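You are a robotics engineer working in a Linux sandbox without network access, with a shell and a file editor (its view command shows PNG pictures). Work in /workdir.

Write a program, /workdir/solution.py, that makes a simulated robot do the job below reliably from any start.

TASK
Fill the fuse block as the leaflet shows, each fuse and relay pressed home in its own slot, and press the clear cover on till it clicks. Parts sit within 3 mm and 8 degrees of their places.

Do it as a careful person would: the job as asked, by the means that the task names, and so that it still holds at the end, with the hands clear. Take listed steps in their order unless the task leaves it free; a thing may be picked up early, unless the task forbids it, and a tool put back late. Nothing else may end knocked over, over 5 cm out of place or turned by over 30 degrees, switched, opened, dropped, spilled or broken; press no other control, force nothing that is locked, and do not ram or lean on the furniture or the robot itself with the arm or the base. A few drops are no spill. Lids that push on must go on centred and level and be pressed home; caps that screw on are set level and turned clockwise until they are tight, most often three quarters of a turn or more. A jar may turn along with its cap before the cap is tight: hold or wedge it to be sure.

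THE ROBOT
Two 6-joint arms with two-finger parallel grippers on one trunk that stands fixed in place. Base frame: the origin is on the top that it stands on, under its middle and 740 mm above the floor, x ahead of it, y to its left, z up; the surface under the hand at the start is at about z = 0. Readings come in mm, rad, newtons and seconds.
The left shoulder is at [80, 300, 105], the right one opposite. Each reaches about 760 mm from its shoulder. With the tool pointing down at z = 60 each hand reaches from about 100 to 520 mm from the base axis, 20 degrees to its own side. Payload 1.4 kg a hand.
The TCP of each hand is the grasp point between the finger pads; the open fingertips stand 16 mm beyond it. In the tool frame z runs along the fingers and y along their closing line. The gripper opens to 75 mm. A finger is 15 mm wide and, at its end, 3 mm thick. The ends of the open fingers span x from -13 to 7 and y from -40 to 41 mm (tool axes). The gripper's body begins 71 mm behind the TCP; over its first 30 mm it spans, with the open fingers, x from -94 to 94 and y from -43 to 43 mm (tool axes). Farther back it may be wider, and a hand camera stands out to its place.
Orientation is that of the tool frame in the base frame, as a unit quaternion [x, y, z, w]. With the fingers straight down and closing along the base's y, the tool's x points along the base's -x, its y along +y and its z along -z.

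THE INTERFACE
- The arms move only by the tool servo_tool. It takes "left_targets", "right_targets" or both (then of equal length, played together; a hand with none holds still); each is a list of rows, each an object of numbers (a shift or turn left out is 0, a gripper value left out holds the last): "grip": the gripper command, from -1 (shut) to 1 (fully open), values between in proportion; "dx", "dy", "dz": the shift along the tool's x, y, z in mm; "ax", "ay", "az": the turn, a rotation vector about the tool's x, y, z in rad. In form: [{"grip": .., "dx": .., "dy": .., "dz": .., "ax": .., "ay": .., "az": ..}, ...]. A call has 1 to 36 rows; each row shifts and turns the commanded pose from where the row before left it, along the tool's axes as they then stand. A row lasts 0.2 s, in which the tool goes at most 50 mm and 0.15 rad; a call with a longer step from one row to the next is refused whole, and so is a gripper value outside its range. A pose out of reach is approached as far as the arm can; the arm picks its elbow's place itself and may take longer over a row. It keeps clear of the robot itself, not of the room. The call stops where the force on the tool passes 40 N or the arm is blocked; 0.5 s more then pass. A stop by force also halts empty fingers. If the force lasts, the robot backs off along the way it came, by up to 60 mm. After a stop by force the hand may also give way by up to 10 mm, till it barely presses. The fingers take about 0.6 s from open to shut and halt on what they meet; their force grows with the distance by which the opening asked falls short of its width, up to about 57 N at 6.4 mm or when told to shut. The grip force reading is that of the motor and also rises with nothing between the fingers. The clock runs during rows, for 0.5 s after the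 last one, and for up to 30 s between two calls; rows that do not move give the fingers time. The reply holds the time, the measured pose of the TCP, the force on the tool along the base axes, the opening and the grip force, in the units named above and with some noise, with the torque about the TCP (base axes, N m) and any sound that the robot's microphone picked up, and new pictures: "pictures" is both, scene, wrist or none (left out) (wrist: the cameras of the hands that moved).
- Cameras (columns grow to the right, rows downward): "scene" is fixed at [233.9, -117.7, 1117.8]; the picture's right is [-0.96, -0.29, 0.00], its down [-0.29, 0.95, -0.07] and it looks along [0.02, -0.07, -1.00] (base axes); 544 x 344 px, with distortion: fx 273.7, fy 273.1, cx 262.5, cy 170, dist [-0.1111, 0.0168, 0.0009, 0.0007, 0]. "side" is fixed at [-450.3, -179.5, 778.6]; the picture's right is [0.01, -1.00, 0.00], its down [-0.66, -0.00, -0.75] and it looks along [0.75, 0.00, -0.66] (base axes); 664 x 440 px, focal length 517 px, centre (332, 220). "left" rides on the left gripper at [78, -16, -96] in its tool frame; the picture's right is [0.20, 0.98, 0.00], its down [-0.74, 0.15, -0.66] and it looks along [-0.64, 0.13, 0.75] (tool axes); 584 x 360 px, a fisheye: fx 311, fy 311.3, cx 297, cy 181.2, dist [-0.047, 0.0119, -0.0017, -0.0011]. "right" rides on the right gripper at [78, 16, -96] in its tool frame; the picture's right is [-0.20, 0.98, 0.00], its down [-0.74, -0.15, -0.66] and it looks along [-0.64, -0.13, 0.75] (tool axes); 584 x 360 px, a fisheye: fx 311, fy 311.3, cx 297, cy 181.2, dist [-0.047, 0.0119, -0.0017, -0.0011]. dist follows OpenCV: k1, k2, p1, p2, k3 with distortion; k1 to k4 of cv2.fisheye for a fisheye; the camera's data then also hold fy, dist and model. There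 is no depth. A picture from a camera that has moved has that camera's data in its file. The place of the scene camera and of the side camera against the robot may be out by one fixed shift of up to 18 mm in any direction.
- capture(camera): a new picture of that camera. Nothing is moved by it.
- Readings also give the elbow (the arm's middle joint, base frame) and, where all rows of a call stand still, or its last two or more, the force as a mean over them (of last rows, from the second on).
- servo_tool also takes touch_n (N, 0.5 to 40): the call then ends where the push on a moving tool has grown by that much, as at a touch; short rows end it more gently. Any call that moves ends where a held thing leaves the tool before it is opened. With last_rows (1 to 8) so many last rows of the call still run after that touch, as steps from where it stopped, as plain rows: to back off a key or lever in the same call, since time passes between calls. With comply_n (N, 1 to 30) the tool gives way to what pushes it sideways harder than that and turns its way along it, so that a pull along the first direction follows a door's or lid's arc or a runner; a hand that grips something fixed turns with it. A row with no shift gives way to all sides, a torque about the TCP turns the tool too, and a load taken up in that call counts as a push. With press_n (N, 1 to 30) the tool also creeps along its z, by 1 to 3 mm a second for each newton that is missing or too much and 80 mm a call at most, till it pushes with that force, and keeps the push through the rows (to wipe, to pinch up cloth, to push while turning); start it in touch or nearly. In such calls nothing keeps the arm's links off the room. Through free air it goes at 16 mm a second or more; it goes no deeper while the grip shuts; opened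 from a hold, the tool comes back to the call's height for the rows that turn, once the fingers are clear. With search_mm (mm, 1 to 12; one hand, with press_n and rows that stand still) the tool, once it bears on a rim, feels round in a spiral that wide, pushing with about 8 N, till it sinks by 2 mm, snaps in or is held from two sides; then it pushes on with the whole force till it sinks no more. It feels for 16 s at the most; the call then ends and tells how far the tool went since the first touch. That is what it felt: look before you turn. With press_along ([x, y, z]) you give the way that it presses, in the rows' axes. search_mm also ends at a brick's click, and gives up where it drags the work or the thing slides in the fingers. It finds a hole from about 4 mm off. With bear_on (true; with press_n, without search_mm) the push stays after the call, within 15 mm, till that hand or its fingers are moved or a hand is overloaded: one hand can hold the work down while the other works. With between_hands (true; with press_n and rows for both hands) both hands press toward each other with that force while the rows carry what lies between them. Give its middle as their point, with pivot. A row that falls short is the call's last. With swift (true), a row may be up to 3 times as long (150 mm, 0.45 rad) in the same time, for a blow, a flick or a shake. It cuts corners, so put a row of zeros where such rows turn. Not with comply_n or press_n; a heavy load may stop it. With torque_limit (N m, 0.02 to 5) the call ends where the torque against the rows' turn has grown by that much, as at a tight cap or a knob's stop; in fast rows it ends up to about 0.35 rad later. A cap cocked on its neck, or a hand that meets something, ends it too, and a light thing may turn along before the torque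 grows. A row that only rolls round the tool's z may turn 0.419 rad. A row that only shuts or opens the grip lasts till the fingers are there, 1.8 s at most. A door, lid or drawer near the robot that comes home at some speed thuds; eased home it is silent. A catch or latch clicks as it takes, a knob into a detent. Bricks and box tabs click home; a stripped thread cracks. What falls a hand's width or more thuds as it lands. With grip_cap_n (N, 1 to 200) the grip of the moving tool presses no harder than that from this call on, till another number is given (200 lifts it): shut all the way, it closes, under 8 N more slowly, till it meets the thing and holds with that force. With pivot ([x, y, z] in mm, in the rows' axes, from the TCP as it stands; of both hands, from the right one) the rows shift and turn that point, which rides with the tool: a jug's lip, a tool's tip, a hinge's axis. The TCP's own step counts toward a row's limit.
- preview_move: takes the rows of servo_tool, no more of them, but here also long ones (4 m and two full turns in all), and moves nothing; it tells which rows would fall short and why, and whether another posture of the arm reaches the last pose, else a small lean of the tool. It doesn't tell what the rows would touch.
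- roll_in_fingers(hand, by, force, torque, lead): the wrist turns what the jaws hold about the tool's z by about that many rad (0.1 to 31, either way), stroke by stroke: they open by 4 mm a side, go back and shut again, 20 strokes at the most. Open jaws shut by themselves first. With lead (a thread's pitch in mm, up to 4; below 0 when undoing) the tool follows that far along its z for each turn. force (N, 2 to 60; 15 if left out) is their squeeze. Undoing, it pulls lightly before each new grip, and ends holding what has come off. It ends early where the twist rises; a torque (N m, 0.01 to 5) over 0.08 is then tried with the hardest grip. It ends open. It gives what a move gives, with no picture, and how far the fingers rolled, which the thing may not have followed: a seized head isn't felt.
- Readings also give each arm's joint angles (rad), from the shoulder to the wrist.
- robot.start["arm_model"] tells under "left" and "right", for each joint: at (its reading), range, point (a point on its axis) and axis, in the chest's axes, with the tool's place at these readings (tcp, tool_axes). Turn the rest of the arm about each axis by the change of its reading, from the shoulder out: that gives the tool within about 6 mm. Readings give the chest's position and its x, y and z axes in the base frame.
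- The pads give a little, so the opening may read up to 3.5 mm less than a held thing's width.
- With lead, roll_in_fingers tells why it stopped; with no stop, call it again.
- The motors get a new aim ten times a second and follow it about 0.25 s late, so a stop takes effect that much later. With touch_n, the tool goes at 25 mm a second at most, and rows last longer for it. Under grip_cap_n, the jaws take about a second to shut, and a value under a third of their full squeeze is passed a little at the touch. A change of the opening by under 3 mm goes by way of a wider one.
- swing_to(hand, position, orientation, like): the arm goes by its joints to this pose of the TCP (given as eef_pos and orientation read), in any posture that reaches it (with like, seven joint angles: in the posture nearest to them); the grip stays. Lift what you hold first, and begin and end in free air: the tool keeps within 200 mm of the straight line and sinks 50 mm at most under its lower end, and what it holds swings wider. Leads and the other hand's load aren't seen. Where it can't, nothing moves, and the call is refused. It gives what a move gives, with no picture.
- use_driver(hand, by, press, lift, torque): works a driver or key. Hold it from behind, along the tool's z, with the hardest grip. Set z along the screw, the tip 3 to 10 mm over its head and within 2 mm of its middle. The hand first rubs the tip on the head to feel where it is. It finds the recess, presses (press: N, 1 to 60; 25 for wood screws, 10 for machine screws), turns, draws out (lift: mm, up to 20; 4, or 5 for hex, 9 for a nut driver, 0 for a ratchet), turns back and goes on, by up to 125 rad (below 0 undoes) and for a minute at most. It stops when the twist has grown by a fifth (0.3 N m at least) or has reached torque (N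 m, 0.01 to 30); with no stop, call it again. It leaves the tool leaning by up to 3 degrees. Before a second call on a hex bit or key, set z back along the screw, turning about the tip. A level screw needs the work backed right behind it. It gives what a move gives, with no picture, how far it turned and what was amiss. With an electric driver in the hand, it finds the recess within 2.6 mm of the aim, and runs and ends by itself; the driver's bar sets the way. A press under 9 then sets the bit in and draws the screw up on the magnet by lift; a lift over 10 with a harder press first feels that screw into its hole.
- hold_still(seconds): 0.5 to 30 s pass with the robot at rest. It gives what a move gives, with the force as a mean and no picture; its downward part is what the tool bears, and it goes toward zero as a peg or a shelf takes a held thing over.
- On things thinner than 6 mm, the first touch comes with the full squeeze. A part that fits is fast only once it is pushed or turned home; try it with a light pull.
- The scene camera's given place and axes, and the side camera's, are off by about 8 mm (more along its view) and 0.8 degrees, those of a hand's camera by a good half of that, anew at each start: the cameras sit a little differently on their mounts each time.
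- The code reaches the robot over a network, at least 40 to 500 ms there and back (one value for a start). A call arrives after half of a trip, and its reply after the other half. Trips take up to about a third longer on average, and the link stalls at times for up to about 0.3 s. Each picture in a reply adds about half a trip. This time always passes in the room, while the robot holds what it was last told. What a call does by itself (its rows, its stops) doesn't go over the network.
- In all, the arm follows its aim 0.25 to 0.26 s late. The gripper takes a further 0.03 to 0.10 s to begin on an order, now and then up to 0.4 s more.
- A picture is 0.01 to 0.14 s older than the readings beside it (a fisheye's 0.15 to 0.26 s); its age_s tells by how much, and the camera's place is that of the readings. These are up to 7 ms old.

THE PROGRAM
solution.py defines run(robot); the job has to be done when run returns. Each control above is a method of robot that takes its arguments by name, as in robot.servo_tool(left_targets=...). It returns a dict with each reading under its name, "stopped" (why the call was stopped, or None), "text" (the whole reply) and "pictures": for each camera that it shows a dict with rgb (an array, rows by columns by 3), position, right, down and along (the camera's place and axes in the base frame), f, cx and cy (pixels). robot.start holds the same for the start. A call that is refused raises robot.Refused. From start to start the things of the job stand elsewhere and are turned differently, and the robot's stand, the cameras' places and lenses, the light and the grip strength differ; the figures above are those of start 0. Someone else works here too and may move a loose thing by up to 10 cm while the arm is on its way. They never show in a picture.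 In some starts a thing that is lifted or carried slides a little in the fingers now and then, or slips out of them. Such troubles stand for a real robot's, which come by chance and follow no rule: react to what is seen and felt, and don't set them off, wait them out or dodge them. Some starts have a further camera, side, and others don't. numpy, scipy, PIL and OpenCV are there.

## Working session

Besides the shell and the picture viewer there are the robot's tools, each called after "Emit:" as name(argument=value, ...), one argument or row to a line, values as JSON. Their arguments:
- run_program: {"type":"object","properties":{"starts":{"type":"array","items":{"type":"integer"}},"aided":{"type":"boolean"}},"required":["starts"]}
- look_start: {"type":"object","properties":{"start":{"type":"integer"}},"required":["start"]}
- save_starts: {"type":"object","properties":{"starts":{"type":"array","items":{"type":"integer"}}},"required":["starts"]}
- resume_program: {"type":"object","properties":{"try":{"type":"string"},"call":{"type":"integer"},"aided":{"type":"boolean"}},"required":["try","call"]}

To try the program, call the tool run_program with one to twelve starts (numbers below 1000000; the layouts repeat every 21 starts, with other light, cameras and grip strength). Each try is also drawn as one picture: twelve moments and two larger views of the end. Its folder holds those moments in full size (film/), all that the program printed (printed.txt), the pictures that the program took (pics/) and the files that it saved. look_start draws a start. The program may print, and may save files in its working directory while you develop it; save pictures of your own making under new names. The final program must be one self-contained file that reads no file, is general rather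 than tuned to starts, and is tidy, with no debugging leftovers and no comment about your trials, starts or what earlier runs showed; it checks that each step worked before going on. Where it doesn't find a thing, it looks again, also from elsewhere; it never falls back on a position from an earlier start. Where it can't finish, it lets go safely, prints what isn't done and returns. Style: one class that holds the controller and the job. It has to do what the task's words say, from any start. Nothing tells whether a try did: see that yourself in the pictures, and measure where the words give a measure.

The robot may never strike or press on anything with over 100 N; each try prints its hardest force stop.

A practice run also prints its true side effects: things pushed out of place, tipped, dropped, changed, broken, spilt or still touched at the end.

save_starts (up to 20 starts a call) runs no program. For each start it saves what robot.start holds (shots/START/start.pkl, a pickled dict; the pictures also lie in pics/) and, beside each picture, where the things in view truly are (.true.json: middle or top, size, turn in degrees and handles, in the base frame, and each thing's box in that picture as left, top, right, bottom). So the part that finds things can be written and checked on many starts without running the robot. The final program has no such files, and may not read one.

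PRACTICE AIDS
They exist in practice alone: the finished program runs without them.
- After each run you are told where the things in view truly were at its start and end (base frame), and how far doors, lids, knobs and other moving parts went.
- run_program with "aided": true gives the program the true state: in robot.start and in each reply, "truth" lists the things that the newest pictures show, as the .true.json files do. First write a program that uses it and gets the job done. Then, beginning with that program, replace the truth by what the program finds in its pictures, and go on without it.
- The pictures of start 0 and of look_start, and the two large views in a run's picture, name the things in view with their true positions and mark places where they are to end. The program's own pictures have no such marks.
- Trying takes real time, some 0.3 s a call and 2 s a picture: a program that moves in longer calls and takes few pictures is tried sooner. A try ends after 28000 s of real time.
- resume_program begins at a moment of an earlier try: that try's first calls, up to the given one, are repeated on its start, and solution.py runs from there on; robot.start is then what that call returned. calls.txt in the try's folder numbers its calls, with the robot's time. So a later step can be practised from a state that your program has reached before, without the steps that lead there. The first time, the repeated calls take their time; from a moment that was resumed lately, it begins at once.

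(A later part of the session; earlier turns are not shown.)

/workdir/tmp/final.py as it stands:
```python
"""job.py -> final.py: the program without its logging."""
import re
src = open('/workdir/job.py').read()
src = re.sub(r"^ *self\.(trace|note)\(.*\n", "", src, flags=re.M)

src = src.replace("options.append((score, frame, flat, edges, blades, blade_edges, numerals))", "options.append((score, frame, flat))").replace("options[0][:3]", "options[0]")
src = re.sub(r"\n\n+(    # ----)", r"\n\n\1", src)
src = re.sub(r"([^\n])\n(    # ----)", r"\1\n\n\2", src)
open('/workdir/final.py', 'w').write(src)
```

Emit:
run_program(
  starts=[1010,1000,1008,1003],
  aided=true,
)

```text
start 1010: the program ran to its end; ended at 1186 s after 509 calls; force stops 0; side effects: none; picture: runs/054_start1010/film.png
truly, at the start (base frame, mm): red small fuse middle [188.0, -44.0, 10.0], turned 115.0 degrees; blue small fuse middle [462.0, -69.0, 10.0], turned 36.0 degrees; yellow small fuse middle [208.0, -186.0, 10.0], turned -161.0 degrees; blue small fuse middle [429.0, -89.0, 10.0], turned -123.0 degrees; red small fuse middle [225.0, -109.0, 7.0], turned -177.0 degrees; green maxi fuse middle [423.0, 87.0, 5.0], turned -160.0 degrees; orange maxi fuse middle [282.0, 226.0, 5.0], turned 21.0 degrees; green maxi fuse middle [395.0, 23.0, 5.0], turned -14.0 degrees; white cube relay middle [120.0, -442.0, 19.0], turned -150.0 degrees; grey cube relay middle [167.0, -213.0, 19.0], turned 143.0 degrees; grey cube relay middle [287.0, -623.0, 19.0], turned -152.0 degrees; clear fuse cover middle [418.0, -576.0, 33.0], turned 100.0 degrees; leaflet middle [621.0, -227.0, 133.0], turned -89.0 degrees; relay holder middle [265.0, -490.0, 9.0], turned -90.0 degrees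; fuse holder middle [305.0, 50.0, 9.0], turned -90.0 degrees
truly, at the end (base frame, mm): red small fuse middle [269.0, -290.0, 48.0], turned 90.0 degrees; blue small fuse middle [269.0, -255.0, 48.0], turned 90.0 degrees; yellow small fuse middle [269.0, -220.0, 47.0], turned 90.0 degrees; blue small fuse middle [269.0, -185.0, 47.0], turned -90.0 degrees; red small fuse middle [269.0, -150.0, 47.0], turned 90.0 degrees; green maxi fuse middle [300.0, -162.0, 48.0], turned 90.0 degrees; orange maxi fuse middle [300.0, -220.0, 48.0], turned 90.0 degrees; green maxi fuse middle [300.0, -278.0, 48.0], turned 90.0 degrees; white cube relay middle [345.0, -162.0, 52.0], turned -90.0 degrees; grey cube relay middle [345.0, -278.0, 52.0], turned -90.0 degrees; grey cube relay middle [345.0, -220.0, 52.0], turned -90.0 degrees; clear fuse cover middle [310.0, -220.0, 66.0], turned -90.0 degrees; relay holder middle [265.0, -490.0, 9.0], turned -90.0 degrees
All parts are home and the cover is on.

start 1000: the program ran to its end; ended at 1538 s after 627 calls; force stops 0; side effects: none; picture: runs/054_start1000/film.png
truly, at the start (base frame, mm): red small fuse middle [463.0, -100.0, 10.0], turned -76.0 degrees; blue small fuse middle [520.0, -119.0, 10.0], turned -35.0 degrees; yellow small fuse middle [142.0, -134.0, 10.0], turned -104.0 degrees; blue small fuse middle [357.0, -15.0, 10.0], turned -167.0 degrees; red small fuse middle [165.0, 69.0, 10.0], turned -77.0 degrees; green maxi fuse middle [325.0, -52.0, 5.0], turned -143.0 degrees; orange maxi fuse middle [168.0, -191.0, 5.0], turned -17.0 degrees; green maxi fuse middle [431.0, -52.0, 5.0], turned 147.0 degrees; white cube relay middle [566.0, -322.0, 19.0], turned -41.0 degrees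; grey cube relay middle [314.0, -341.0, 19.0], turned -37.0 degrees; grey cube relay middle [228.0, -308.0, 19.0], turned -126.0 degrees; clear fuse cover middle [709.0, -348.0, 33.0], turned -142.0 degrees; relay holder middle [534.0, -442.0, 9.0], turned -45.0 degrees; fuse holder middle [180.0, -32.0, 9.0], turned -45.0 degrees; leaflet middle [593.0, -1.0, 133.0], turned -45.0 degrees
truly, at the end (base frame, mm): red small fuse middle [296.0, -199.0, 47.0], turned -45.0 degrees; blue small fuse middle [321.0, -223.0, 47.0], turned -45.0 degrees; yellow small fuse middle [346.0, -248.0, 47.0], turned -45.0 degrees; blue small fuse middle [371.0, -273.0, 47.0], turned 135.0 degrees; red small fuse middle [395.0, -298.0, 47.0], turned 135.0 degrees; green maxi fuse middle [409.0, -267.0, 49.0], turned 135.0 degrees; orange maxi fuse middle [368.0, -226.0, 49.0], turned 135.0 degrees; green maxi fuse middle [327.0, -185.0, 48.0], turned 135.0 degrees; white cube relay middle [359.0, -153.0, 52.0], turned -45.0 degrees; grey cube relay middle [441.0, -236.0, 52.0], turned -45.0 degrees; grey cube relay middle [400.0, -194.0, 52.0], turned -45.0 degrees; clear fuse cover middle [334.0, -500.0, 33.0], turned 143.0 degrees; fuse holder middle [180.0, -32.0, 9.0], turned -45.0 degrees; pin holder middle [-336.0, 647.0, 10.0], turned -45.0 degrees
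black cover: it does not lie as thought
black cover: it does not lie as thought
black cover: there is no clear way
black cover: there is no clear way
black cover: there is no clear way
black cover: there is no clear way
black cover: there is no clear way
black cover: there is no clear way
black cover: there is no clear way
black cover: there is no clear way
black cover: there is no clear way
black cover: there is no clear way
black cover: there is no clear way
black cover: there is no clear way
Stopped: there is no clear way
Not done: black cover

start 1008: the program ran to its end; ended at 955 s after 455 calls; force stops 0; side effects: none; picture: runs/054_start1008/film.png
truly, at the start (base frame, mm): red small fuse middle [351.0, -4.0, 10.0], turned 166.0 degrees; blue small fuse middle [410.0, -51.0, 10.0], turned 127.0 degrees; yellow small fuse middle [109.0, 120.0, 10.0], turned -11.0 degrees; blue small fuse middle [218.0, -35.0, 10.0], turned 105.0 degrees; red small fuse middle [346.0, -56.0, 10.0], turned -127.0 degrees; green maxi fuse middle [280.0, -16.0, 16.0], turned 142.0 degrees; orange maxi fuse middle [180.0, 248.0, 5.0], turned 61.0 degrees; green maxi fuse middle [113.0, -166.0, 5.0], turned -154.0 degrees; white cube relay middle [289.0, -320.0, 19.0], turned -96.0 degrees; grey cube relay middle [338.0, -428.0, 19.0], turned 160.0 degrees; grey cube relay middle [599.0, -407.0, 19.0], turned 155.0 degrees; clear fuse cover middle [539.0, -246.0, 33.0], turned -25.0 degrees; relay holder middle [463.0, -371.0, 9.0], turned -45.0 degrees; leaflet middle [512.0, 83.0, 133.0], turned -47.0 degrees; fuse holder middle [110.0, 39.0, 9.0], turned -45.0 degrees
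truly, at the end (base frame, mm): red small fuse middle [226.0, -128.0, 47.0], turned 135.0 degrees; blue small fuse middle [250.0, -153.0, 47.0], turned 135.0 degrees; yellow small fuse middle [275.0, -177.0, 47.0], turned 135.0 degrees; blue small fuse middle [300.0, -202.0, 48.0], turned -45.0 degrees; red small fuse middle [324.0, -227.0, 47.0], turned 135.0 degrees; green maxi fuse middle [338.0, -197.0, 49.0], turned 135.0 degrees; orange maxi fuse middle [297.0, -156.0, 48.0], turned 135.0 degrees; green maxi fuse middle [256.0, -115.0, 48.0], turned 135.0 degrees; white cube relay middle [288.0, -83.0, 52.0], turned -45.0 degrees; grey cube relay middle [370.0, -165.0, 52.0], turned -45.0 degrees; grey cube relay middle [329.0, -124.0, 52.0], turned -45.0 degrees; clear fuse cover middle [304.0, -148.0, 66.0], turned -45.0 degrees
green maxi: it does not lie as thought
green maxi: it does not lie as thought
green maxi: it does not lie as thought
green maxi: it does not lie as thought
All parts are home and the cover is on.

start 1003: the program ran to its end; ended at 1069 s after 478 calls; force stops 0; side effects: none; picture: runs/054_start1003/film.png
truly, at the start (base frame, mm): red small fuse middle [195.0, 179.0, 10.0], turned -2.0 degrees; blue small fuse middle [459.0, 20.0, 10.0], turned 124.0 degrees; yellow small fuse middle [205.0, -126.0, 10.0], turned 91.0 degrees; blue small fuse middle [176.0, 17.0, 10.0], turned -167.0 degrees; red small fuse middle [403.0, -137.0, 10.0], turned -149.0 degrees; green maxi fuse middle [486.0, 153.0, 5.0], turned -66.0 degrees; orange maxi fuse middle [411.0, 208.0, 5.0], turned 51.0 degrees; green maxi fuse middle [285.0, 25.0, 9.0], turned -35.0 degrees; white cube relay middle [202.0, -349.0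, 19.0], turned 86.0 degrees; grey cube relay middle [184.0, -53.0, 19.0], turned -129.0 degrees; grey cube relay middle [382.0, -299.0, 19.0], turned -156.0 degrees; clear fuse cover middle [538.0, -466.0, 33.0], turned -173.0 degrees; relay holder middle [265.0, -390.0, 9.0], turned -90.0 degrees; fuse holder middle [305.0, 150.0, 9.0], turned -90.0 degrees; leaflet middle [596.0, -122.0, 133.0], turned -85.0 degrees
truly, at the end (base frame, mm): red small fuse middle [269.0, -190.0, 47.0], turned -90.0 degrees; blue small fuse middle [269.0, -85.0, 47.0], turned 90.0 degrees; yellow small fuse middle [269.0, -120.0, 47.0], turned 90.0 degrees; blue small fuse middle [269.0, -155.0, 48.0], turned 90.0 degrees; red small fuse middle [269.0, -50.0, 47.0], turned -90.0 degrees; green maxi fuse middle [300.0, -178.0, 48.0], turned -90.0 degrees; orange maxi fuse middle [300.0, -120.0, 48.0], turned 90.0 degrees; green maxi fuse middle [300.0, -63.0, 49.0], turned 90.0 degrees; white cube relay middle [345.0, -62.0, 52.0], turned -90.0 degrees; grey cube relay middle [345.0, -178.0, 52.0], turned -91.0 degrees; grey cube relay middle [345.0, -120.0, 52.0], turned -90.0 degrees; clear fuse cover middle [310.0, -120.0, 66.0], turned -90.0 degrees; relay holder middle [265.0, -390.0, 9.0], turned -90.0 degrees
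green maxi: it does not lie as thought
green maxi: it does not lie as thought
All parts are home and the cover is on.
```

```bash
cd /workdir; python3 tmp/final.py; cp final.py final_054.py; cp final_050.py solution.py; grep -n "black cover" runs/054_start1000/out.txt | head -3; n=$(grep -n "black cover" runs/054_start1000/out.txt | head -1 | cut -d: -f1); tail -n +$((n-15)) runs/054_start1000/out.txt | cut -c1-220 | head -120; ls runs/054_start1000
```

```text
310:MOVE n 383 t 797 black cover at [328. 146.  12.] right askew y 57 55 open 28.94 27.20 to [ 165. -225.    4.]
316:FIND AGAIN 396 black cover
351:MOVE n 429 t 888 black cover at [-75.  -6.  13.] right askew y 11 10 open 34.48 27.20 to [ 165. -225.    4.]
      note [-0.02 -0.15 -4.82  0.  ] False T-me [-5.9 -1.5  1.2] yaw -45.0 tilt 1 (me 1)
      ! 377 787  ['heard: snap'] w 27.10
      press 20.00 True True [-0.4 -0.6 18. ]
   HOME 792
      check 1.00 1.00
      check 1.00 1.00
      check 1.00 1.00
      check 1.00 1.00
      check 1.00 1.00
      check 0.90 1.00
      check 1.00 1.00
      check 0.77 0.00
      check 1.00 1.00
      check 1.00 1.00
      check 1.00 1.00
MOVE n 383 t 797 black cover at [328. 146.  12.] right askew y 57 55 open 28.94 27.20 to [ 165. -225.    4.]
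      confirm -0.35 0.82 0.15 1.00 [ 0.72  1.   -1.53 -0.08  0.1   0.48]
       T-me [-7.9 -3.2  2.3] yaw -142.0 tilt 0 (me 0)
      miss [-0.44  0.87  2.44]
      miss [ 0.43 -1.17 -0.5 ]
      closed 13.80 [1.92 4.52 9.16]
FIND AGAIN 396 black cover
      scan 0.54
      scan 0.07
      scan 0.00
      cover [ 322.23 -159.89   48.11] [ 0.03 -0.03] 0.46
      cover [ 321.92 -165.78   62.73] [-2.54 -0.  ] 0.45
      worths [0.25]
      worths [1.35 0.25]
      worths [1.35 1.27 0.08]
      cover [ 319.22 -163.85   48.26] [-0.02 -0.  ] 0.20
      cover [ 319.31 -163.2    49.68] [ 0.1  -0.03] 0.18
      worths [0.79 0.71 0.39]
      cover [ 319.49 -162.97   48.25] [-0.06  0.01] 0.13
      cover [ 319.32 -162.77   49.21] [-1.86  0.  ] 0.13
      worths [0.79 0.71 0.64]
      cover [ 315.92 -166.93   47.88] [0.01 0.  ] 0.10
      cover [ 319.46 -166.57   43.92] [ 3.52 -0.01] 0.13
      cover [ 321.01 -165.83   48.02] [0.01 0.03] 0.19
      cover [ 322.95 -162.52   64.03] [-5.3   0.03] 0.17
      worths [0.77 0.69 0.63]
      cover [ 323.97 -167.95   47.61] [-0.    0.01] 0.23
      cover [ 322.81 -167.24   43.85] [2.49 0.01] 0.23
      worths [1.24 1.1  0.69]
      cover [ 324.13 -169.07   48.1 ] [-0.04  0.01] 0.26
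      cover [ 324.13 -168.21   46.57] [-2.88  0.02] 0.24
      worths [0.76 0.66 0.62]
      cover [ 324.5  -169.26   48.25] [-0.01  0.01] 0.27
      cover [ 324.02 -168.49   46.46] [-2.99  0.03] 0.24
      worths [0.76 0.66 0.62]
      cover [ 324.52 -169.31   48.22] [-0.03  0.  ] 0.27
      cover [ 323.97 -168.44   46.54] [-2.79  0.02] 0.24
      worths [0.76 0.66 0.62]
      cover [ 324.54 -169.28   48.23] [-0.03  0.01] 0.27
      cover [ 323.98 -168.57   46.49] [-3.23  0.03] 0.24
   parts cb[-75, -6]?
MOVE n 429 t 888 black cover at [-75.  -6.  13.] right askew y 11 10 open 34.48 27.20 to [ 165. -225.    4.]
      confirm 0.92 0.29 0.20 0.00 [ 0.28  5.51 -0.   -0.   -0.   -0.61]
       T-me [   9.5 -330.7    0.1] yaw 143.0 tilt 0 (me 0)
RECOVER 432 it does not lie as thought w 35.10 False
FIND AGAIN 432 black cover
      scan 0.69
      scan 0.23
      scan 0.05
      scan 0.00
      cover [ 325.72 -157.35   48.01] [ 0.01 -0.01] 0.36
      cover [ 325.74 -156.98   47.54] [ 1.87 -0.01] 0.38
      worths [0.59 0.14 0.05]
      worths [1.33 0.54 0.14]
      cover [ 321.97 -160.6    48.16] [ 0.02 -0.05] 0.14
      cover [ 324.01 -158.05   48.27] [ 6.52 -0.02] 0.24
      worths [1.33 1.15 0.54]
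      cover [ 323.83 -157.77   48.13] [ 0.01 -0.  ] 0.13
      cover [ 326.4  -155.34   42.24] [14.71 -0.02] 0.14
      cover [ 401.11 -235.25   48.51] [-0.05 -0.1 ] 0.18
      cover [ 399.32 -235.21   51.67] [-4. -0.] 0.19
      worths [0.37 0.29 0.23]
      worths [1.22 0.28 0.27]
      worths [1.42 0.97 0.22]
      cover [ 399.46 -232.17   48.24] [0.02 0.02] 0.11
      cover [ 398.74 -232.8    50.26] [ 3.71 -0.02] 0.16
      worths [1.42 0.97 0.89]
      cover [ 404.45 -233.6    48.01] [0.02 0.01] 0.13
      cover [ 404.07 -233.86   47.88] [ 4.22 -0.02] 0.14
      cover [ 322.1  -163.03   48.12] [-0.   -0.06] 0.08
      cover [ 319.74 -168.77   59.76] [-4.45 -0.02] 0.28
      worths [1.32 1.22 0.66]
      cover [ 320.47 -169.72   48.1 ] [0.06 0.05] 0.30
      cover [ 320.23 -169.14   58.96] [-2.59 -0.02] 0.20
      worths [0.72 0.7  0.45]
      cover [ 320.36 -169.24   47.65] [0.08 0.05] 0.28
      cover [ 320.01 -169.25   46.6 ] [-1.75  0.02] 0.30
      worths [0.75 0.7  0.69]
      cover [ 320.3  -169.46   47.71] [-0.03  0.05] 0.31
      cover [ 320.39 -170.22   47.78] [-8.44  0.01] 0.27
      worths [0.75 0.7  0.69]
      cover [ 320.33 -169.46   47.73] [0.06 0.05] 0.31
      cover [ 320.43 -170.27   47.69] [-8.55  0.01] 0.27
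      worths [0.75 0.7  0.69]
      cover [ 320.29 -169.37   47.77] [0.09 0.05] 0.31
      cover [ 320.39 -170.3    47.75] [-8.58  0.01] 0.27
   parts cb[-78, -9]?
MOVE n 471 t 973 black cover at [-78.  -9.  12.] right askew x 25 25 open 74.81 72.60 to [ 165. -225.    4.]
      confirm 0.90 0.40 0.20 0.00 [-6.18  8.41 -0.    0.02 -0.01  0.01]
       T-me [  13.7 -330.7    0.5] yaw 143.0 tilt 0 (me 0)
RECOVER 474 it does not lie as thought w 74.90 False
FIND AGAIN 474 black cover
      scan 0.70
      scan 0.22
      scan 0.03
      cover [ 328.09 -154.75   48.05] [ 0.   -0.01] 0.11
      cover [ 323.15 -157.17   64.42] [ 6.83 -0.07] 0.26
      worths [0.43 0.21 0.1 ]
      worths [1.43 0.24 0.09]
      worths [1.43 1.27 0.24]
      cover [ 326.78 -153.32   48.  ] [0.01 0.  ] 0.13
      cover [ 319.83 -157.54   66.81] [-5.63  0.01] 0.12
      worths [1.43 1.27 0.92]
      cover [ 326.41 -153.45   48.11] [0.01 0.02] 0.13
      cover [ 319.92 -160.3    62.64] [-2.74 -0.01] 0.12
calls.txt
film
film.png
log.pkl
m0.png
m1.png
out.txt
pics
printed.txt
solution.py
state_107.pkl
state_128.pkl
state_148.pkl
state_169.pkl
state_187.pkl
state_201.pkl
state_231.pkl
state_244.pkl
state_272.pkl
state_284.pkl
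state_314.pkl
state_337.pkl
state_359.pkl
state_383.pkl
state_429.pkl
state_471.pkl
state_507.pkl
state_566.pkl
state_567.pkl
state_568.pkl
state_569.pkl
state_570.pkl
state_571.pkl
state_572.pkl
state_573.pkl
state_574.pkl
state_575.pkl
state_576.pkl
state_86.pkl
```

View /workdir/runs/054_start1000/film.png

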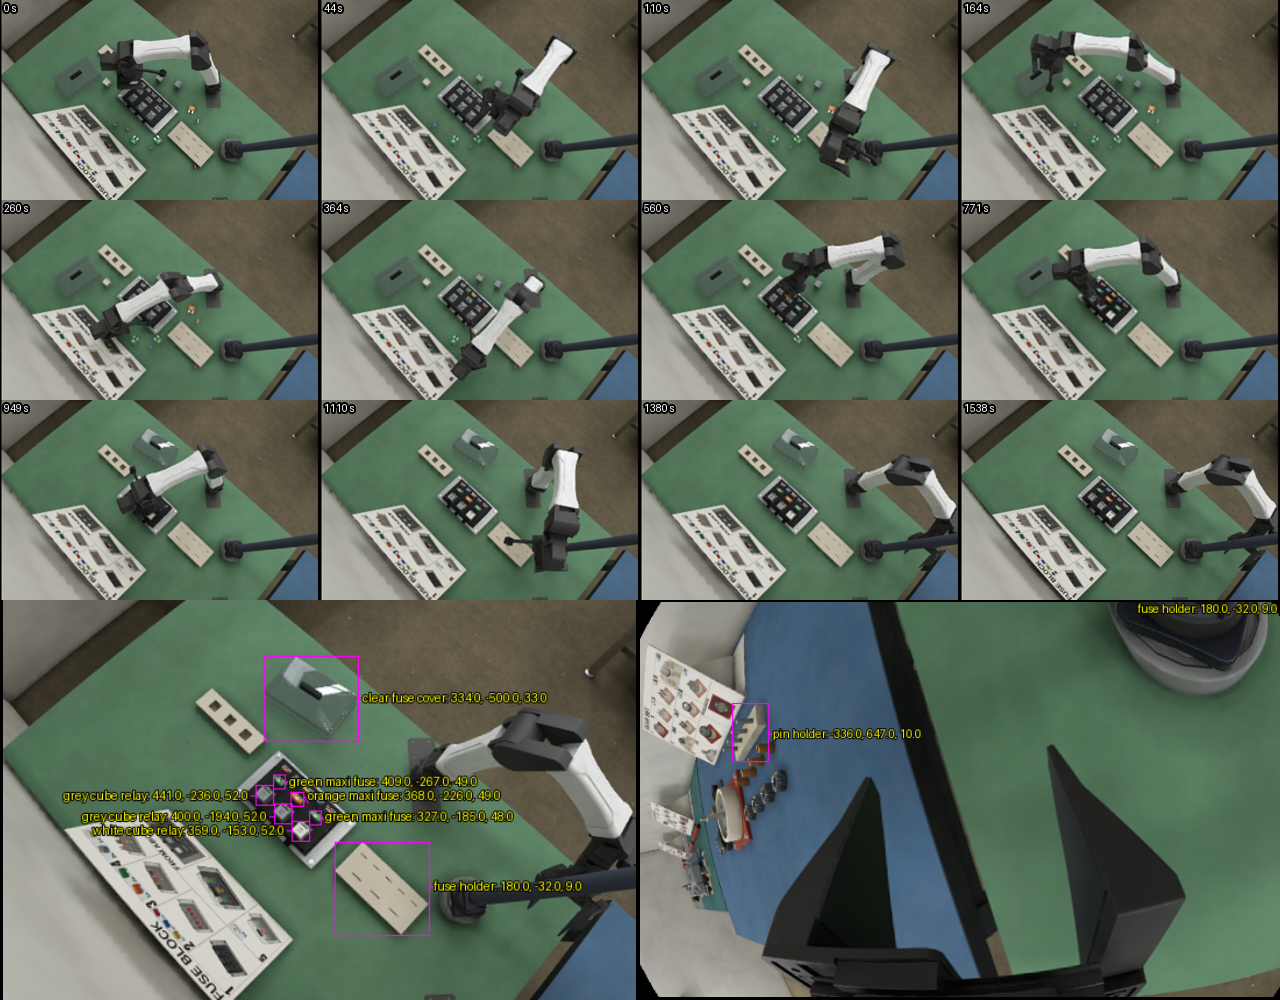

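```bash
cd /workdir; n=$(grep -n "MOVE n 471" runs/054_start1000/out.txt | head -1 | cut -d: -f1); tail -n +$n runs/054_start1000/out.txt | grep -v "worths\|cover \[" | cut -c1-220 | head -70; cat src/f_find.py
```

```text
MOVE n 471 t 973 black cover at [-78.  -9.  12.] right askew x 25 25 open 74.81 72.60 to [ 165. -225.    4.]
      confirm 0.90 0.40 0.20 0.00 [-6.18  8.41 -0.    0.02 -0.01  0.01]
       T-me [  13.7 -330.7    0.5] yaw 143.0 tilt 0 (me 0)
RECOVER 474 it does not lie as thought w 74.90 False
FIND AGAIN 474 black cover
      scan 0.70
      scan 0.22
      scan 0.03
   parts 
SURVEY 507 1042
      scan 1.12
      scan 0.86
      scan 0.67
      scan 0.50
      scan 0.36
      scan 0.26
      scan 0.16
      scan 0.08
      scan 0.06
      scan 0.04
      scan 0.03
      ! 554 1157  ["right hand out of reach, approached as far as the arm can: row 36 (row 36: the arm would meet the robot's body; short by 8.0 mm and 0.07 rad)"] w 74.90
      ! 556 1159  ["right hand out of reach, approached as far as the arm can: row 2 (row 2: the arm would meet the robot's body; short by 30.0 mm and 0.087 rad)"] w 74.90
      ! 557 1160 stopped (right hand): the arm was blocked (hand on the robot's body); the commanded pose i ["stopped (right hand): the arm was blocked (hand on the robot's body); the commanded pose is now the measured o
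      ! 558 1161  ["right hand out of reach, approached as far as the arm can: row 2 (row 2: the arm would meet the robot's body; short by 22.0 mm and 0.07 rad)"] w 74.90
      ! 559 1162 stopped (right hand): the arm was blocked (hand on the robot's body); the commanded pose i ["stopped (right hand): the arm was blocked (hand on the robot's body); the commanded pose is now the measured o
      ! 560 1163  ["right hand out of reach, approached as far as the arm can: row 1 (row 1: the arm would meet the robot's body; short by 17.0 mm and 0.07 rad)"] w 74.80
      ! 561 1164 stopped (right hand): the arm was blocked (hand on the robot's body); the commanded pose i ["stopped (right hand): the arm was blocked (hand on the robot's body); the commanded pose is now the measured o
      ! 562 1166  ["right hand out of reach, approached as far as the arm can: row 2 (row 2: the arm would meet the robot's body; short by 16.0 mm and 0.07 rad)"] w 74.90
      ! 564 1170  ["right hand out of reach, approached as far as the arm can: row 15 (row 15: the arm would meet the robot's body; short by 24.0 mm and 0.07 rad)"] w 74.90
      ! 565 1175  ["right hand out of reach, approached as far as the arm can: row 21 (row 21: the arm would meet the robot's body; short by 11.0 mm and 0.035 rad)"] w 74.90
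   parts 
SURVEY 566 1176
   parts 
SURVEY 567 1208
   parts 
SURVEY 568 1238
   parts 
SURVEY 569 1268
   parts 
SURVEY 570 1300
   parts 
SURVEY 571 1327
   parts 
SURVEY 572 1358
   parts 
SURVEY 573 1388
   parts 
SURVEY 574 1419
   parts 
SURVEY 575 1450
   parts 
SURVEY 576 1480
   parts 
END 1509 577 cpu 451 08:37:11
    # ---- Looking for the things on the table ----

    def screens(self):
        """The frames and boxes that hide what lies behind them."""
        posts = [box((80, 80, 1200))] + [box((80, 80, 160), arm.base * (1, 1, 0)) for arm in self.arms]
        return [(self.block, [box((*BODY_SIZE, FACE_Z - 1), -FACE_Z * Z)]), (pose(), posts),
                (self.leaflet @ pose(axes=turn(-X * LEAN)), [box((LEAFLET_SIZE[0], 4, LEAFLET_SIZE[1]), 2 * Y)])]

    def shows(self, view, points):
        """How well a view shows points, from 0 where they are hidden or far to 1."""
        sight = view.pose[:3, 3] - points
        distance = np.linalg.norm(sight, axis=1)
        worth = ramp(distance, 750, 280) * ramp(sight[:, 2] / distance, 0.25, 0.7)
        worth *= sample(view.free, project(view, points))
        for frame, boxes in self.screens():
            chosen, local = np.flatnonzero(worth), inverse(frame)
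            worth[chosen] *= ~hidden_by(np.array(boxes), apply(local, points[chosen]), apply(local, view.pose[:3, 3]))
        return worth

    def look_at(self, targets, distances, merit):
        """Takes the view with the most merit among those that the busy arm can take of the targets, or None."""
        arm = self.busy
        options, trial = [], Record(**vars(arm.sightings[0]))
        self.set_opening(arm, FULL_OPENING)
        for attempt in range(1500):
            target = targets[self.random.integers(len(targets))]
            yaw = heading(target - arm.base) + self.random.uniform(-2.0, 2.0)
            axes = downward(yaw, self.random.uniform(-0.7, 0.7), self.random.uniform(-0.6, 0.6))
            distance = self.random.uniform(*distances) + attempt / 10
            joints = self.viewpoint(arm, target, distance, axes, self.random.uniform(0.1, 0.35))
            if joints is not None:
                trial.pose = self.camera(arm, joints)
                options.append((merit(trial) / (1 + 0.15 * np.abs(joints - arm.command).max()), joints))
            if len(options) == 60:
                break
        for worth, joints in sorted(options, key=lambda option: -option[0])[:3]:
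            try:
                if worth > 0:
                    self.travel(arm, joints, still=1)
                    return self.look(arm)
            except Setback:
                continue
        return None

    def scan(self, views, points, most):
        """Adds views until the points have been shown well twice, as far as they can be."""
        lack = np.maximum(1.4 - sum(self.shows(view, points) for view in views), 0) * np.ones(len(points))
        for _ in range(most):
            if lack.sum() < 0.03 * len(points):
                break
            view = self.look_at(points[lack > 0], (250, 450),
                                lambda trial: np.minimum(self.shows(trial, points), lack).sum() - 0.015 * len(points))
            if view is None:
                break
            views.append(view)
            lack = np.maximum(lack - self.shows(view, points), 0)
            self.trace('scan', lack.sum() / len(points))

    def table_points(self):
        """Points over the part of the table where loose things can lie."""
        points = apply(self.block, grid(SEARCH_SIZE, 1 / 35).reshape(-1, 3)) * (1, 1, 0) + 12 * Z
        behind = apply(inverse(self.leaflet), points)
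        points = points[(np.abs(behind[:, 0]) > LEAFLET_SIZE[0] / 2) | (behind[:, 1] < 0)]
        points[(np.abs(apply(inverse(self.block), points)[:, :2]) < np.array(BODY_SIZE) / 2).all(1), 2] += FACE_Z
        solids = [solid(frame, *each) for frame, boxes in self.screens() for each in boxes]
        return points[(distance_to_solids(points, solids) > 5) & (points[:, 0] > -30)]

    @staticmethod
    def covered(view, things):
        """The pixels of a view that look onto any of the things, each being a frame with boxes."""
        size, eye = np.array(view.grey.shape[::-1]), view.pose[:3, 3]
        ways = rays(view, grid(size, 1 / 3)[..., :2] + (size - 1) / 2)
        hits = np.zeros(ways.shape[:2], np.float32)
        for frame, boxes in things:
            local, boxes = inverse(frame), np.array(boxes)
            sight, reach = apply(frame, boxes.mean((0, 1))) - eye, np.linalg.norm(np.ptp(boxes, axis=(0, 1)))
            near = np.linalg.norm(np.cross(ways, sight), axis=-1) < reach
            hits[near] += hidden_by(boxes, apply(local, eye + 1500 * ways[near]), apply(local, eye))
        return cv2.resize(hits, size) > 0.1

    def unexplained(self, view, colour):
        """The pixels of a view where nothing that is known already could show a colour."""
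        known = self.covered(view, self.screens()[-1:] + [(part.frame, part.shape.boxes + ((-1.5,) * 3, (1.5,) * 3))
                                                          for part in self.known() if part.sure])
        if colour in HUES:
            return view.free * ~known
        things = [(pose(), [box((76, 206, 8), arm.base * (1, 1, 0)) for arm in self.arms] + [box((110, 110, 60))]),
                  (self.frames(view.arm, view.joints)[1], [box((110, 110, 340), -40 * Z)]),
                  (self.leaflet, [box((LEAFLET_SIZE[0], 180, 6), 90 * Y)]), self.screens()[1]]
        if colour == "black":
            return view.free * ~known * ~self.covered(view, things)
        things += [(frame, [each + ((-2, -2, 0), (2, 2, 1))]) for frame, each in self.fixtures()]
        pale = cv2.morphologyEx(np.uint8(view.colours.min(-1) > 80), cv2.MORPH_OPEN, np.ones((7, 7), np.uint8)) > 0
        on_block = pale & self.covered(view, self.screens()[:1])
        return view.free * ~known * (on_block | ~self.covered(view, things))

    def evidence(self, views, colour, heights):
        """For each height, a map of the bench: how well the views agree that a colour is there."""
        points = apply(self.block, grid(BENCH_SIZE, 1 / CELL)) * (1, 1, 0)
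        totals = np.zeros((2, len(heights), points[..., 0].size), np.float32)
        for view in views:
            unexplained, paint = self.unexplained(view, colour), self.paint(view, colour)
            images = unexplained * (cv2.dilate(paint, None) if colour in HUES else paint), unexplained
            for level, height in enumerate(heights):
                if height not in view.maps:
                    raised = points.reshape(-1, 3) + height * Z
                    weight = self.shows(view, raised).astype(np.float32)
                    chosen = np.flatnonzero(weight).astype(np.int32)
                    view.maps[height] = chosen, weight[chosen], project(view, raised[chosen]).astype(np.float32)
                chosen, weight, pixels = view.maps[height]
                for total, image in zip(totals, images):
                    total[level, chosen] += weight * sample(image, pixels)
        return (totals[0] / (totals[1] + 0.15)).reshape(len(heights), *points.shape[:2])

    def find_patches(self, evidence, size, gap, count, least):
        """The scores and level poses of the best rectangles in a map that are clear a gap away from their rim."""
        points = grid((2 * CELL * int(max(size) * 0.72 / CELL + gap / CELL + 6) + CELL,) * 2, 1 / CELL)
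        yaws = np.arange(0, np.pi, 6 / max(size)) if size[0] != size[1] else [0]
        scores = []
        for yaw in yaws:
            beyond = (np.abs(points @ turn(Z * yaw))[..., :2] - np.array(size) / 2).max(-1)
            inside, ring = ramp(beyond, CELL / 2, -CELL / 2), (beyond > gap) & (beyond < gap + 12)
            scores.append(cv2.filter2D(evidence, -1, inside / inside.sum() - ring / ring.sum()))
        best, scores, found = np.argmax(scores, 0), np.max(scores, 0), []
        places = grid(BENCH_SIZE, 1 / CELL) - FACE_Z * Z
        scores *= (np.abs(places[..., :2]) < np.array(SEARCH_SIZE) / 2 + 30).all(-1)
        while len(found) < count and scores.max() > least:
            at = np.unravel_index(scores.argmax(), scores.shape)
            found.append((scores[at], self.block @ pose(places[at], turn(Z * yaws[best[at]]))))
            scores[np.linalg.norm(places - places[at], axis=-1) < max(size) + 8] = 0
        return found

    def best_views(self, views, points, count):
        """The views that show points best, from different sides."""
        middle, chosen = np.mean(points, 0), []
        sights = np.array([view.pose[:3, 3] - middle for view in views]).reshape(-1, 3)
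        worth = np.array([self.shows(view, points).mean() ** 2 for view in views]) / np.linalg.norm(sights, axis=1) ** 2
        while len(chosen) < count and worth.max(initial=0) > 1e-7:
            chosen.append(views[worth.argmax()])
            worth *= np.minimum(np.linalg.norm(unit(sights) - unit(sights[worth.argmax()]), axis=1) / 0.6, 1) ** 2
        return chosen[::-1]

    def find_cover(self, views):
        """Finds the cover by its handle, which is higher where the cover has come to lie on something."""
        self.cover, heights, size = None, LID[2] + np.arange(0, 61, 12), BODIES["cover"]
        found = [(score - height / 400, shifted(frame, height * Z))
                 for height, level in zip(heights, self.evidence(views, "black", heights + 12))
                 for score, frame in self.find_patches(level, size[:2], 8, 2, 0.4)]
        for _, frame in sorted(found, key=lambda each: -each[0])[:3]:
            cover = self.cover = self.make_part("cover", "black", frame)
            self.resolve_cover(cover, self.best_views(views, self.middle(cover)[None], 3))
            if cover.sure and cover.flat and not self.slots[-1].tries or self.examine(cover, views):
                return
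        self.cover = None

    def resolve_cover(self, cover, views):
        """Finds the cover's pose from views of its rough place, and how well it fits; the handle tells no roll."""
        shape, options = cover.shape, []
        for flat, height, doubt in ((True, LID[2], (0.004, 0.004, 0.5)), (False, cover.frame[2, 3], (0.15, 0.004, 15))):
            start = pose((*cover.frame[:2, 3], height), levelled(cover.frame[:3, :3]))
            frame, _, moved = self.fit_shape(views, shape, start, cover.colour,
                                             lambda new: (new[2, [0, 1, 3]] - (0, 0, height)) / doubt, (8, 5, 3, 0, 0))
            edges = self.agreement(moved, shape, frame)[0]
            self.trace('cover', frame[:3, 3], frame[2, :2] / DEG, edges)
            options.append((edges if flat else (edges - 0.08) * (frame[2, 3] > LID[2] + 2), flat, frame))
        score, cover.flat, cover.frame = max(options, key=lambda option: option[0])
        cover.sure = score > 0.6
        return score

    def find_furnishings(self, views):
        """Finds the leaflet and the holders."""
        self.leaflet = self.find_leaflet(views, self.leaflet, [((160, 130), 8, range(-8, 9, 2)),
                                                               ((24, 24), 3, np.arange(-2, 2.1, 0.5))])
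        self.holders = []
        pale = self.evidence(views, "grey", [HOLDERS[0][2]])[0]
        for size in HOLDERS:
            for _, frame in self.find_patches(pale, size[:2], 2, 1, 0.55):
                shape = make_shape([box(size)], 6)
                frame = self.fit_shape(self.best_views(views, apply(frame, shape.corners[1::2]), 3), shape, frame,
                                       "grey", self.leaning_prior(shape, frame, True, 0.5), (8, 5, 3, 0, 0))[0]
                self.holders.append(Record(frame=frame, shape=shape))
                local = apply(inverse(frame) @ self.block, grid(BENCH_SIZE, 1 / CELL))[..., :2]
                pale[(np.abs(local) < np.array(size[:2]) / 2 + 6).all(-1)] = 0

    @staticmethod
    def make_part(kind, colour, frame):
        return Record(kind=kind, colour=colour, shape=SHAPES[kind], frame=frame,
                      sure=False, flat=True, home=False, carried=False, failures=0)
```

```bash
cd /workdir; cat src/f_parts.py; sed -n '/def look_at/,/^    def [a-z_]*(.*:$/p' src/d_scene.py | head -5; grep -n "    def " src/d_scene.py src/e_fit.py src/g_plan.py
```

```text
    # ---- Finding how a part lies ----

    def known(self):
        """The fuses, the relays and the cover, as far as they have been found."""
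        return self.parts + [self.cover] * bool(self.cover)

    @staticmethod
    def middle(part):
        return apply(part.frame, part.shape.middle)

    def clues(self, view, part, frame):
        """Two images of a view: +1 where it shows a part's colour and -1 where it does not, and its edges."""
        scale = view.focal[0] / np.linalg.norm(view.pose[:3, 3] - frame[:3, 3])
        brush = cv2.getStructuringElement(cv2.MORPH_ELLIPSE, (2 * round(2.2 * scale) + 1,) * 2)
        paint = self.paint(view, part.colour)
        sheen = ramp(view.colours[..., 1], 125, 145) * (part.colour == "green")
        foreign = np.maximum(ramp(view.off_mat, 0.28, 0.14) * (1 - sheen), 0.2) if part.colour in HUES else 1
        signed = cv2.morphologyEx(paint - (1 - paint) * foreign, cv2.MORPH_CLOSE, brush)
        slope = np.linalg.norm(np.gradient(cv2.GaussianBlur(view.colours, (0, 0), 0.7), axis=(0, 1)), axis=(0, 3))
        images = signed * self.unexplained(view, part.colour), ramp(slope, 3, 10) * view.free
        return [cv2.GaussianBlur(image, (0, 0), scale * part.shape.size[0] / 30) for image in images]

    @staticmethod
    def coverage(views, clues, size, axes, middles):
        """For many poses of a box: the means of the colour clues over its faces and of the edge clues on their rims."""
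        face = np.vstack([grid((1, 1), 5).reshape(-1, 3), RIM]) + Z / 2
        colour, edges, area, count = 0, 0, 1e-3, 1e-3
        for view, (signed, slope) in zip(views, clues):
            facing = unit(view.pose[:3, 3] - middles[0]) @ axes
            for axis in range(3):
                points = np.sign(facing[:, axis, None, None]) * (np.roll(face, axis + 1, 1) * size)
                pixels = project(view, middles[:, None] + points @ axes.transpose(0, 2, 1))
                share = np.abs(facing[:, axis]) * size.min() / size[axis]
                colour = colour + share * sample(signed, pixels[:, :-len(RIM)]).mean(1)
                edges = edges + np.sqrt(share) * sample(slope, pixels[:, -len(RIM):]).mean(1)
                area, count = area + share, count + np.sqrt(share)
        return colour / len(views), edges / count, colour / area

    def search_body(self, views, clues, shape, middle, doubt, flat):
        """The pose in which a body fits the clues best, found by narrowing down random trials."""
        axes = np.resize(ORIENTATIONS[:FLAT_COUNT] if flat else ORIENTATIONS, (len(ORIENTATIONS), 3, 3))
        middles = middle + self.random.normal(0, doubt, (len(axes), 3)) * (1, 1, 1.4)
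        for spread in (0.5, 0.35, 0.25, 0.15, 0.08, 0):
            colour, edges, _ = self.coverage(views, clues, shape.size, axes, middles)
            best = np.argsort(-colour - (1.5 if np.ptp(shape.size) < 2 else 0.3) * edges)[:60].repeat(8)
            twists = self.random.normal(0, 0.35 * spread, (len(best), 3)) * (Z if flat else 1)
            axes = Rotation.from_rotvec(twists).as_matrix() @ axes[best]
            middles = middles[best] + self.random.normal(0, doubt * spread, (len(best), 3))
        return pose(middles[0] - axes[0] @ shape.middle, axes[0])

    def fill(self, views, clues, part):
        """How much of a part's silhouette has its colour, up to 1."""
        return self.coverage(views, clues, part.shape.size, part.frame[None, :3, :3], self.middle(part)[None])[2][0]

    def height_above_support(self, part, frame):
        """How far a part that lies flat is above the nearest level on which it could rest, or stand in a slot."""
        lowest, middle = self.lowest(frame, part.shape.corners), apply(frame, part.shape.middle)
        gaps = [lowest]
        for place, (low, high) in self.fixtures():
            local, top = apply(inverse(place), middle), place[2, 3] + high[2]
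            if (local > low - 3)[:2].all() and (local < high + 3)[:2].all():
                slotted = frame[2, 2] > 0.9 and min(abs(top - FACE_Z), abs(top - HOLDERS[0][2])) < 1
                gaps.append(lowest - np.clip(lowest, top - slotted * BLADE_LENGTHS[part.kind], top))
        return min(gaps, key=abs)

    def oddness(self, part, frame, flat):
        """How unlikely it is that a part rests in a pose: one that is not flat must lean on something."""
        if flat:
            return 0.3 * ramp(abs(self.height_above_support(part, frame)), 1.5, 5) + 0.05 * (frame[2, 2] < -0.9)
        points = apply(frame, part.shape.points)
        others = [(other.frame, other.shape.boxes[0]) for other in self.parts if other is not part]
        gap = distance_to_solids(points, [solid(place, *each) for place, each in self.fixtures() + others]).min()
        return 0.15 + 0.3 * ramp(-points[:, 2].min(), 1.5, 5) + 0.3 * ramp(abs(gap), 3, 6)

    def blades_seen(self, views, part, frame):
        """How well the views show blades where a pose would have them, from -1 to 1; 0 if they would be hidden."""
        shape, total, count = part.shape, 0, 0
        inner = np.vstack([np.linspace(low + (high - low) * 0.3, high - (high - low) * 0.3, 4)
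                           for low, high in shape.boxes[1:]])
        for view in views:
            points = inner[~hidden_by(shape.boxes[:1], inner, apply(inverse(frame), view.pose[:3, 3]))]
            paint = self.paint(view, "brass" if part.kind == "relay" else "grey")
            total += (2 * sample(paint, project(view, apply(frame, points))) - 1).sum()
            count += len(points)
        return total / (count + len(inner) / 2)

    def numerals_seen(self, views, part, frame):
        """How well the views show numerals on a fuse's top and none between its blades, from -1 to 1."""
        size, total = part.shape.size, 0
        for view in views if part.colour in HUES else ():
            facing = unit(view.pose[:3, 3] - frame[:3, 3]) @ frame[:3, 2]
            points = grid((2, 2), 2) * size[1] / 5 + (facing > 0) * size[2] * Z
            plain = sample(self.paint(view, part.colour), project(view, apply(frame, points))).mean()
            total += ramp(abs(facing), 0.3, 0.7) * np.sign(facing) * (1 - 2 * plain)
        return total / len(views)

    def read_relay(self, views, part):
        """Reads a relay's colour from its upper face, and turns its frame by its stripe; False if that is faint."""
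        up = np.abs(part.frame[2, :3]).argmax()
        face = grid((16, 16), 0.5).reshape(-1, 3) + 14 * Z * np.sign(part.frame[2, up])
        face = part.shape.middle + np.roll(face, up + 1, 1)

        def colours(points):
            return np.array([np.median(sample(view.colours, project(view, points)), 0) for view in views]) + 1

        # Grey is darker than white and, which tells more in uneven light, bluer.
        red, green, blue = colours(apply(part.frame, face)).T
        part.colour = "white" if np.median(green * (red / blue) ** 6) > 113 else "grey"
        if part.frame[2, 2] > 0.6:
            frames = [part.frame @ pose(axes=turn(Z * quarter * np.pi / 2)) for quarter in range(4)]
            greys = np.array([np.median(colours(apply(frame, STRIPE))) for frame in frames])
            part.frame = frames[greys.argmin()]
            return greys.min() < 0.6 * np.sort(greys)[1]
        return True

    def resolve(self, part, views):
        """Finds a part's pose from views of its rough place, and how well it fits; it is sure if no other pose fits."""
        part.sure, shape, body = False, part.shape, BARE_BODIES[part.kind]
        clues, options = [self.clues(view, part, part.frame) for view in views], []
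        start = part.frame
        for doubt, flat in ((6, True), (2, True), (6, False), (2, False)):
            middle = apply(start if doubt < 3 else part.frame, shape.middle)
            start = self.search_body(views, clues, body, middle, doubt, flat)
            prior = self.leaning_prior(body, start, flat, 3)
            found, _, moved = self.fit_shape(views, body, start, part.colour, prior, (2, 0, 0, 0))
            for axes in CUBE_TURNS if part.kind == "relay" else FLIPS:
                frame = turned(found, axes, shape.middle)
                edges, blade_edges = self.agreement(moved, shape, frame)
                blades = self.blades_seen(moved, part, frame)
                numerals = self.numerals_seen(moved, part, frame)
                score = edges + 0.15 * blades + 0.3 * blade_edges + 0.15 * numerals - self.oddness(part, frame, flat)
                options.append((score, frame, flat, edges, blades, blade_edges, numerals))
        options.sort(key=lambda option: -option[0])
        score, frame, part.flat = options[0][:3]
        rival = max(option[0] for option in options if option[1][:3, 2] @ frame[:3, 2] < 0.7)
        gap = self.height_above_support(part, frame) if part.flat else self.lowest(frame, shape.corners)
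        snaps = gap < 3.5 * part.flat
        frame = shifted(frame, -gap * snaps * Z)
        prior = self.leaning_prior(shape, frame, part.flat, 0.2 if snaps and gap else 3)
        part.frame, _, moved = self.fit_shape(views, shape, frame, part.colour, prior, (3, 0, 0, 0))
        fill = self.fill(moved, clues, part)
        legible = part.kind != "relay" or self.read_relay(moved, part)
        part.sure = legible and score > 0.5 and score - rival > 0.1 and fill > 0.3
        self.trace('resolve', part.kind, part.colour, part.flat, np.array([score, rival, fill, gap, *options[0][3:]]), part.sure)
        return min(fill, score)

    @staticmethod
    def leaning_prior(shape, frame, flat, doubt):
        """Weighted misses that keep a shape near its height, and level if it is flat."""
        def prior(new):
            rise = apply(new, shape.middle)[2] - apply(frame, shape.middle)[2]
            return np.r_[(new[2, :3] - frame[2, :3]) / (0.004 if flat else 0.15), rise / doubt]

        return prior

    def insight(self, view, part, others):
        """How much a view tells about a part, beyond what other views do."""
        middle = self.middle(part)
        points = middle + corners(*box(part.shape.size[0] * np.array([0.6, 0.6, 0.1])))
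        sight, clear = view.pose[:3, 3] - middle, self.shows(view, points)
        things = [(frame, each[None]) for frame, each in self.fixtures()]
        things += [(other.frame, other.shape.boxes) for other in self.known() if other is not part]
        for frame, boxes in things if clear.any() else ():
            clear *= ~hidden_by(boxes, apply(inverse(frame), points), apply(inverse(frame), view.pose[:3, 3]))
        apart = min([np.linalg.norm(unit(sight) - unit(other.pose[:3, 3] - middle)) / 0.8 for other in others] + [1])
        return clear.mean() ** 2 * apart * ramp(unit(sight)[2], 1.15, 0.88) * min(200 / np.linalg.norm(sight), 1.2) ** 2

    def examine(self, part, views, most=4):
        """Looks at a part from several sides until its pose is sure; False if it does not seem to be there."""
        misses, fit = 0, 0
        for left in range(most, -1, -1):
            chosen, worths = [], []
            for _ in range(3):
                insights = [self.insight(view, part, chosen) for view in views]
                if max(insights, default=0) > 0.03:
                    chosen.append(views[np.argmax(insights)])
                    worths.append(max(insights))
            self.trace('worths', np.array(worths))
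            if len(chosen) > 1 and (worths[1] > 0.45 or left <= most - 2):
                before = part.frame
                fit = (self.resolve_cover if part is self.cover else self.resolve)(part, chosen[::-1])
                if fit < 0.15:
                    part.frame, misses = before, misses + (worths[0] > 0.3)
                part.sure &= worths[1] > 0.2
                if part.sure or misses == 2:
                    return part.sure
            good = [view for view, worth in zip(chosen, worths) if worth > 0.45]
            view = left and self.look_at([self.middle(part)], (140, 200), lambda trial: self.insight(trial, part, good))
            if not view:
                return fit > 0.25
            views.append(view)

    def likely_places(self, maps, heights, size):
        """The places at which maps for several heights show a patch as of a body, the clearest first."""
        side = min(size[1] + 2, 22)
        peaks = [(score * (1 - height / 300), frame[:3, 3] + height * Z) for height, level in zip(heights, maps)
                 for score, frame in self.find_patches(level, (side, side), 14, 6, 0.22)]
        places = []
        for score, place in sorted(peaks, key=lambda peak: -peak[0]):
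            if all(np.linalg.norm((place - other)[:2]) > size[0] for other in places):
                places.append(place)
                self.trace('peak', round(score, 2), apply(inverse(self.block), place))
        return places[:6]

    def missing(self, kind, colour):
        """How many parts of a kind are not known for sure; fuses are also told apart by colour."""
        def count(pairs):
            return sum(pair[0] == kind and (kind == "relay" or pair[1] == colour) for pair in pairs)

        return count(PLAN) - count((part.kind, part.colour) for part in self.parts if part.sure)

    def find_parts(self, views):
        """Finds the parts that are not known for sure, and how they lie."""
        heights = (4, 13, 24, 50)
        sorts = [(kind, colour if colour in HUES else "grey") for kind, colour, _, _ in PLAN[::-1]]
        for kind, colour in dict.fromkeys(sorts):
            if self.missing(kind, colour) <= 0:
                continue
            for place in self.likely_places(self.evidence(views, colour, heights), heights, BODIES[kind]):
                part = self.make_part(kind, colour, pose(place - SHAPES[kind].middle))
                if self.missing(kind, colour) > 0 and self.is_new(part, 0.6) and self.examine(part, views):
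                    self.parts = [other for other in self.parts if other.sure or not self.same_place(part, other, 0.6)]
                    self.parts += [part] * self.is_new(part, 0.35)

    def same_place(self, part, other, share):
        apart = np.linalg.norm(self.middle(part) - self.middle(other))
        return part.kind == other.kind and apart < share * part.shape.size[0]

    def is_new(self, part, share):
        return not any(self.same_place(part, other, share) for other in self.parts if other.sure)

    def survey(self, views):
        """Looks over the table, adding to the views given, and finds all that is loose on it."""
        self.scan(views, self.table_points(), 16)
        if not (self.cover and self.cover.sure):
            self.find_cover(views)
        if len(self.holders) < len(HOLDERS):
            self.find_furnishings(views)
        self.find_parts(views)

    def find_again(self, part):
        """Looks for a part that may have moved: where it was, and then around there."""
        views, place, points = [], self.middle(part), self.table_points()
        self.use(min(self.arms, key=lambda arm: np.linalg.norm(place - arm.base) + 200 * (arm is self.helper)))
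        if part is self.cover or not self.examine(part, views):
            self.parts = [other for other in self.parts if other is not part]
            self.scan(views, points[np.linalg.norm(points - place, axis=1) < 170], 5)
            if part is self.cover:
                self.find_cover(views)
            self.find_parts(views)

src/d_scene.py:4:    def balance(view, frame):
src/d_scene.py:16:    def find_leaflet(self, views, middle, stages):
src/e_fit.py:4:    def paint(view, colour):
src/e_fit.py:25:    def in_sight(self, view, points):
src/e_fit.py:42:    def outline(self, view, shape, frame, blades=True):
src/e_fit.py:55:    def find_edges(self, view, pixels, outward, reach, colour=None):
src/e_fit.py:71:    def search_outline(self, view, shape, frame, shifts):
src/e_fit.py:78:    def fit_shape(self, views, shape, frame, colour, prior, reaches=(6, 3, 0, 0, 0)):
src/e_fit.py:120:    def agreement(self, views, shape, frame):
src/g_plan.py:3:    def fixtures(self):
src/g_plan.py:10:    def obstacles(self, part, margin=2.0):
src/g_plan.py:30:    def resting(shape, axes, place):
src/g_plan.py:35:    def ways_to_hold(frame):
src/g_plan.py:45:    def grip(part, axes, frames):
src/g_plan.py:57:    def opening_for(self, arm, tool, width, solids, spare=0.0):
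src/g_plan.py:77:    def strain(self, arm, tool, spare):
src/g_plan.py:85:    def square_grips(self, part, frame, target):
src/g_plan.py:100:    def askew_grips(self, part, frame, target):
src/g_plan.py:113:    def feasible(self, arm, frame, grips, solids, spare=0.0, most=30):
src/g_plan.py:124:    def find_move(self, grips, targets, solids, spare=0.0):
src/g_plan.py:134:    def free_places(self, part, solids):
src/g_plan.py:152:    def seats(self, slot):
src/g_plan.py:157:    def move_onward(self, part, frame, slot, places, solids, spare=0.0):
src/g_plan.py:174:    def move_aside(self, part, slot, places, solids):
src/g_plan.py:176:        def onward_cost(move, spare):
src/g_plan.py:201:    def slots_for(self, part, slot, solids):
src/g_plan.py:214:    def room_to_lean(self, part, slot, solids):
src/g_plan.py:226:    def distance_to_slot(self, slot):
src/g_plan.py:229:    def plan(self, part, slot):
```

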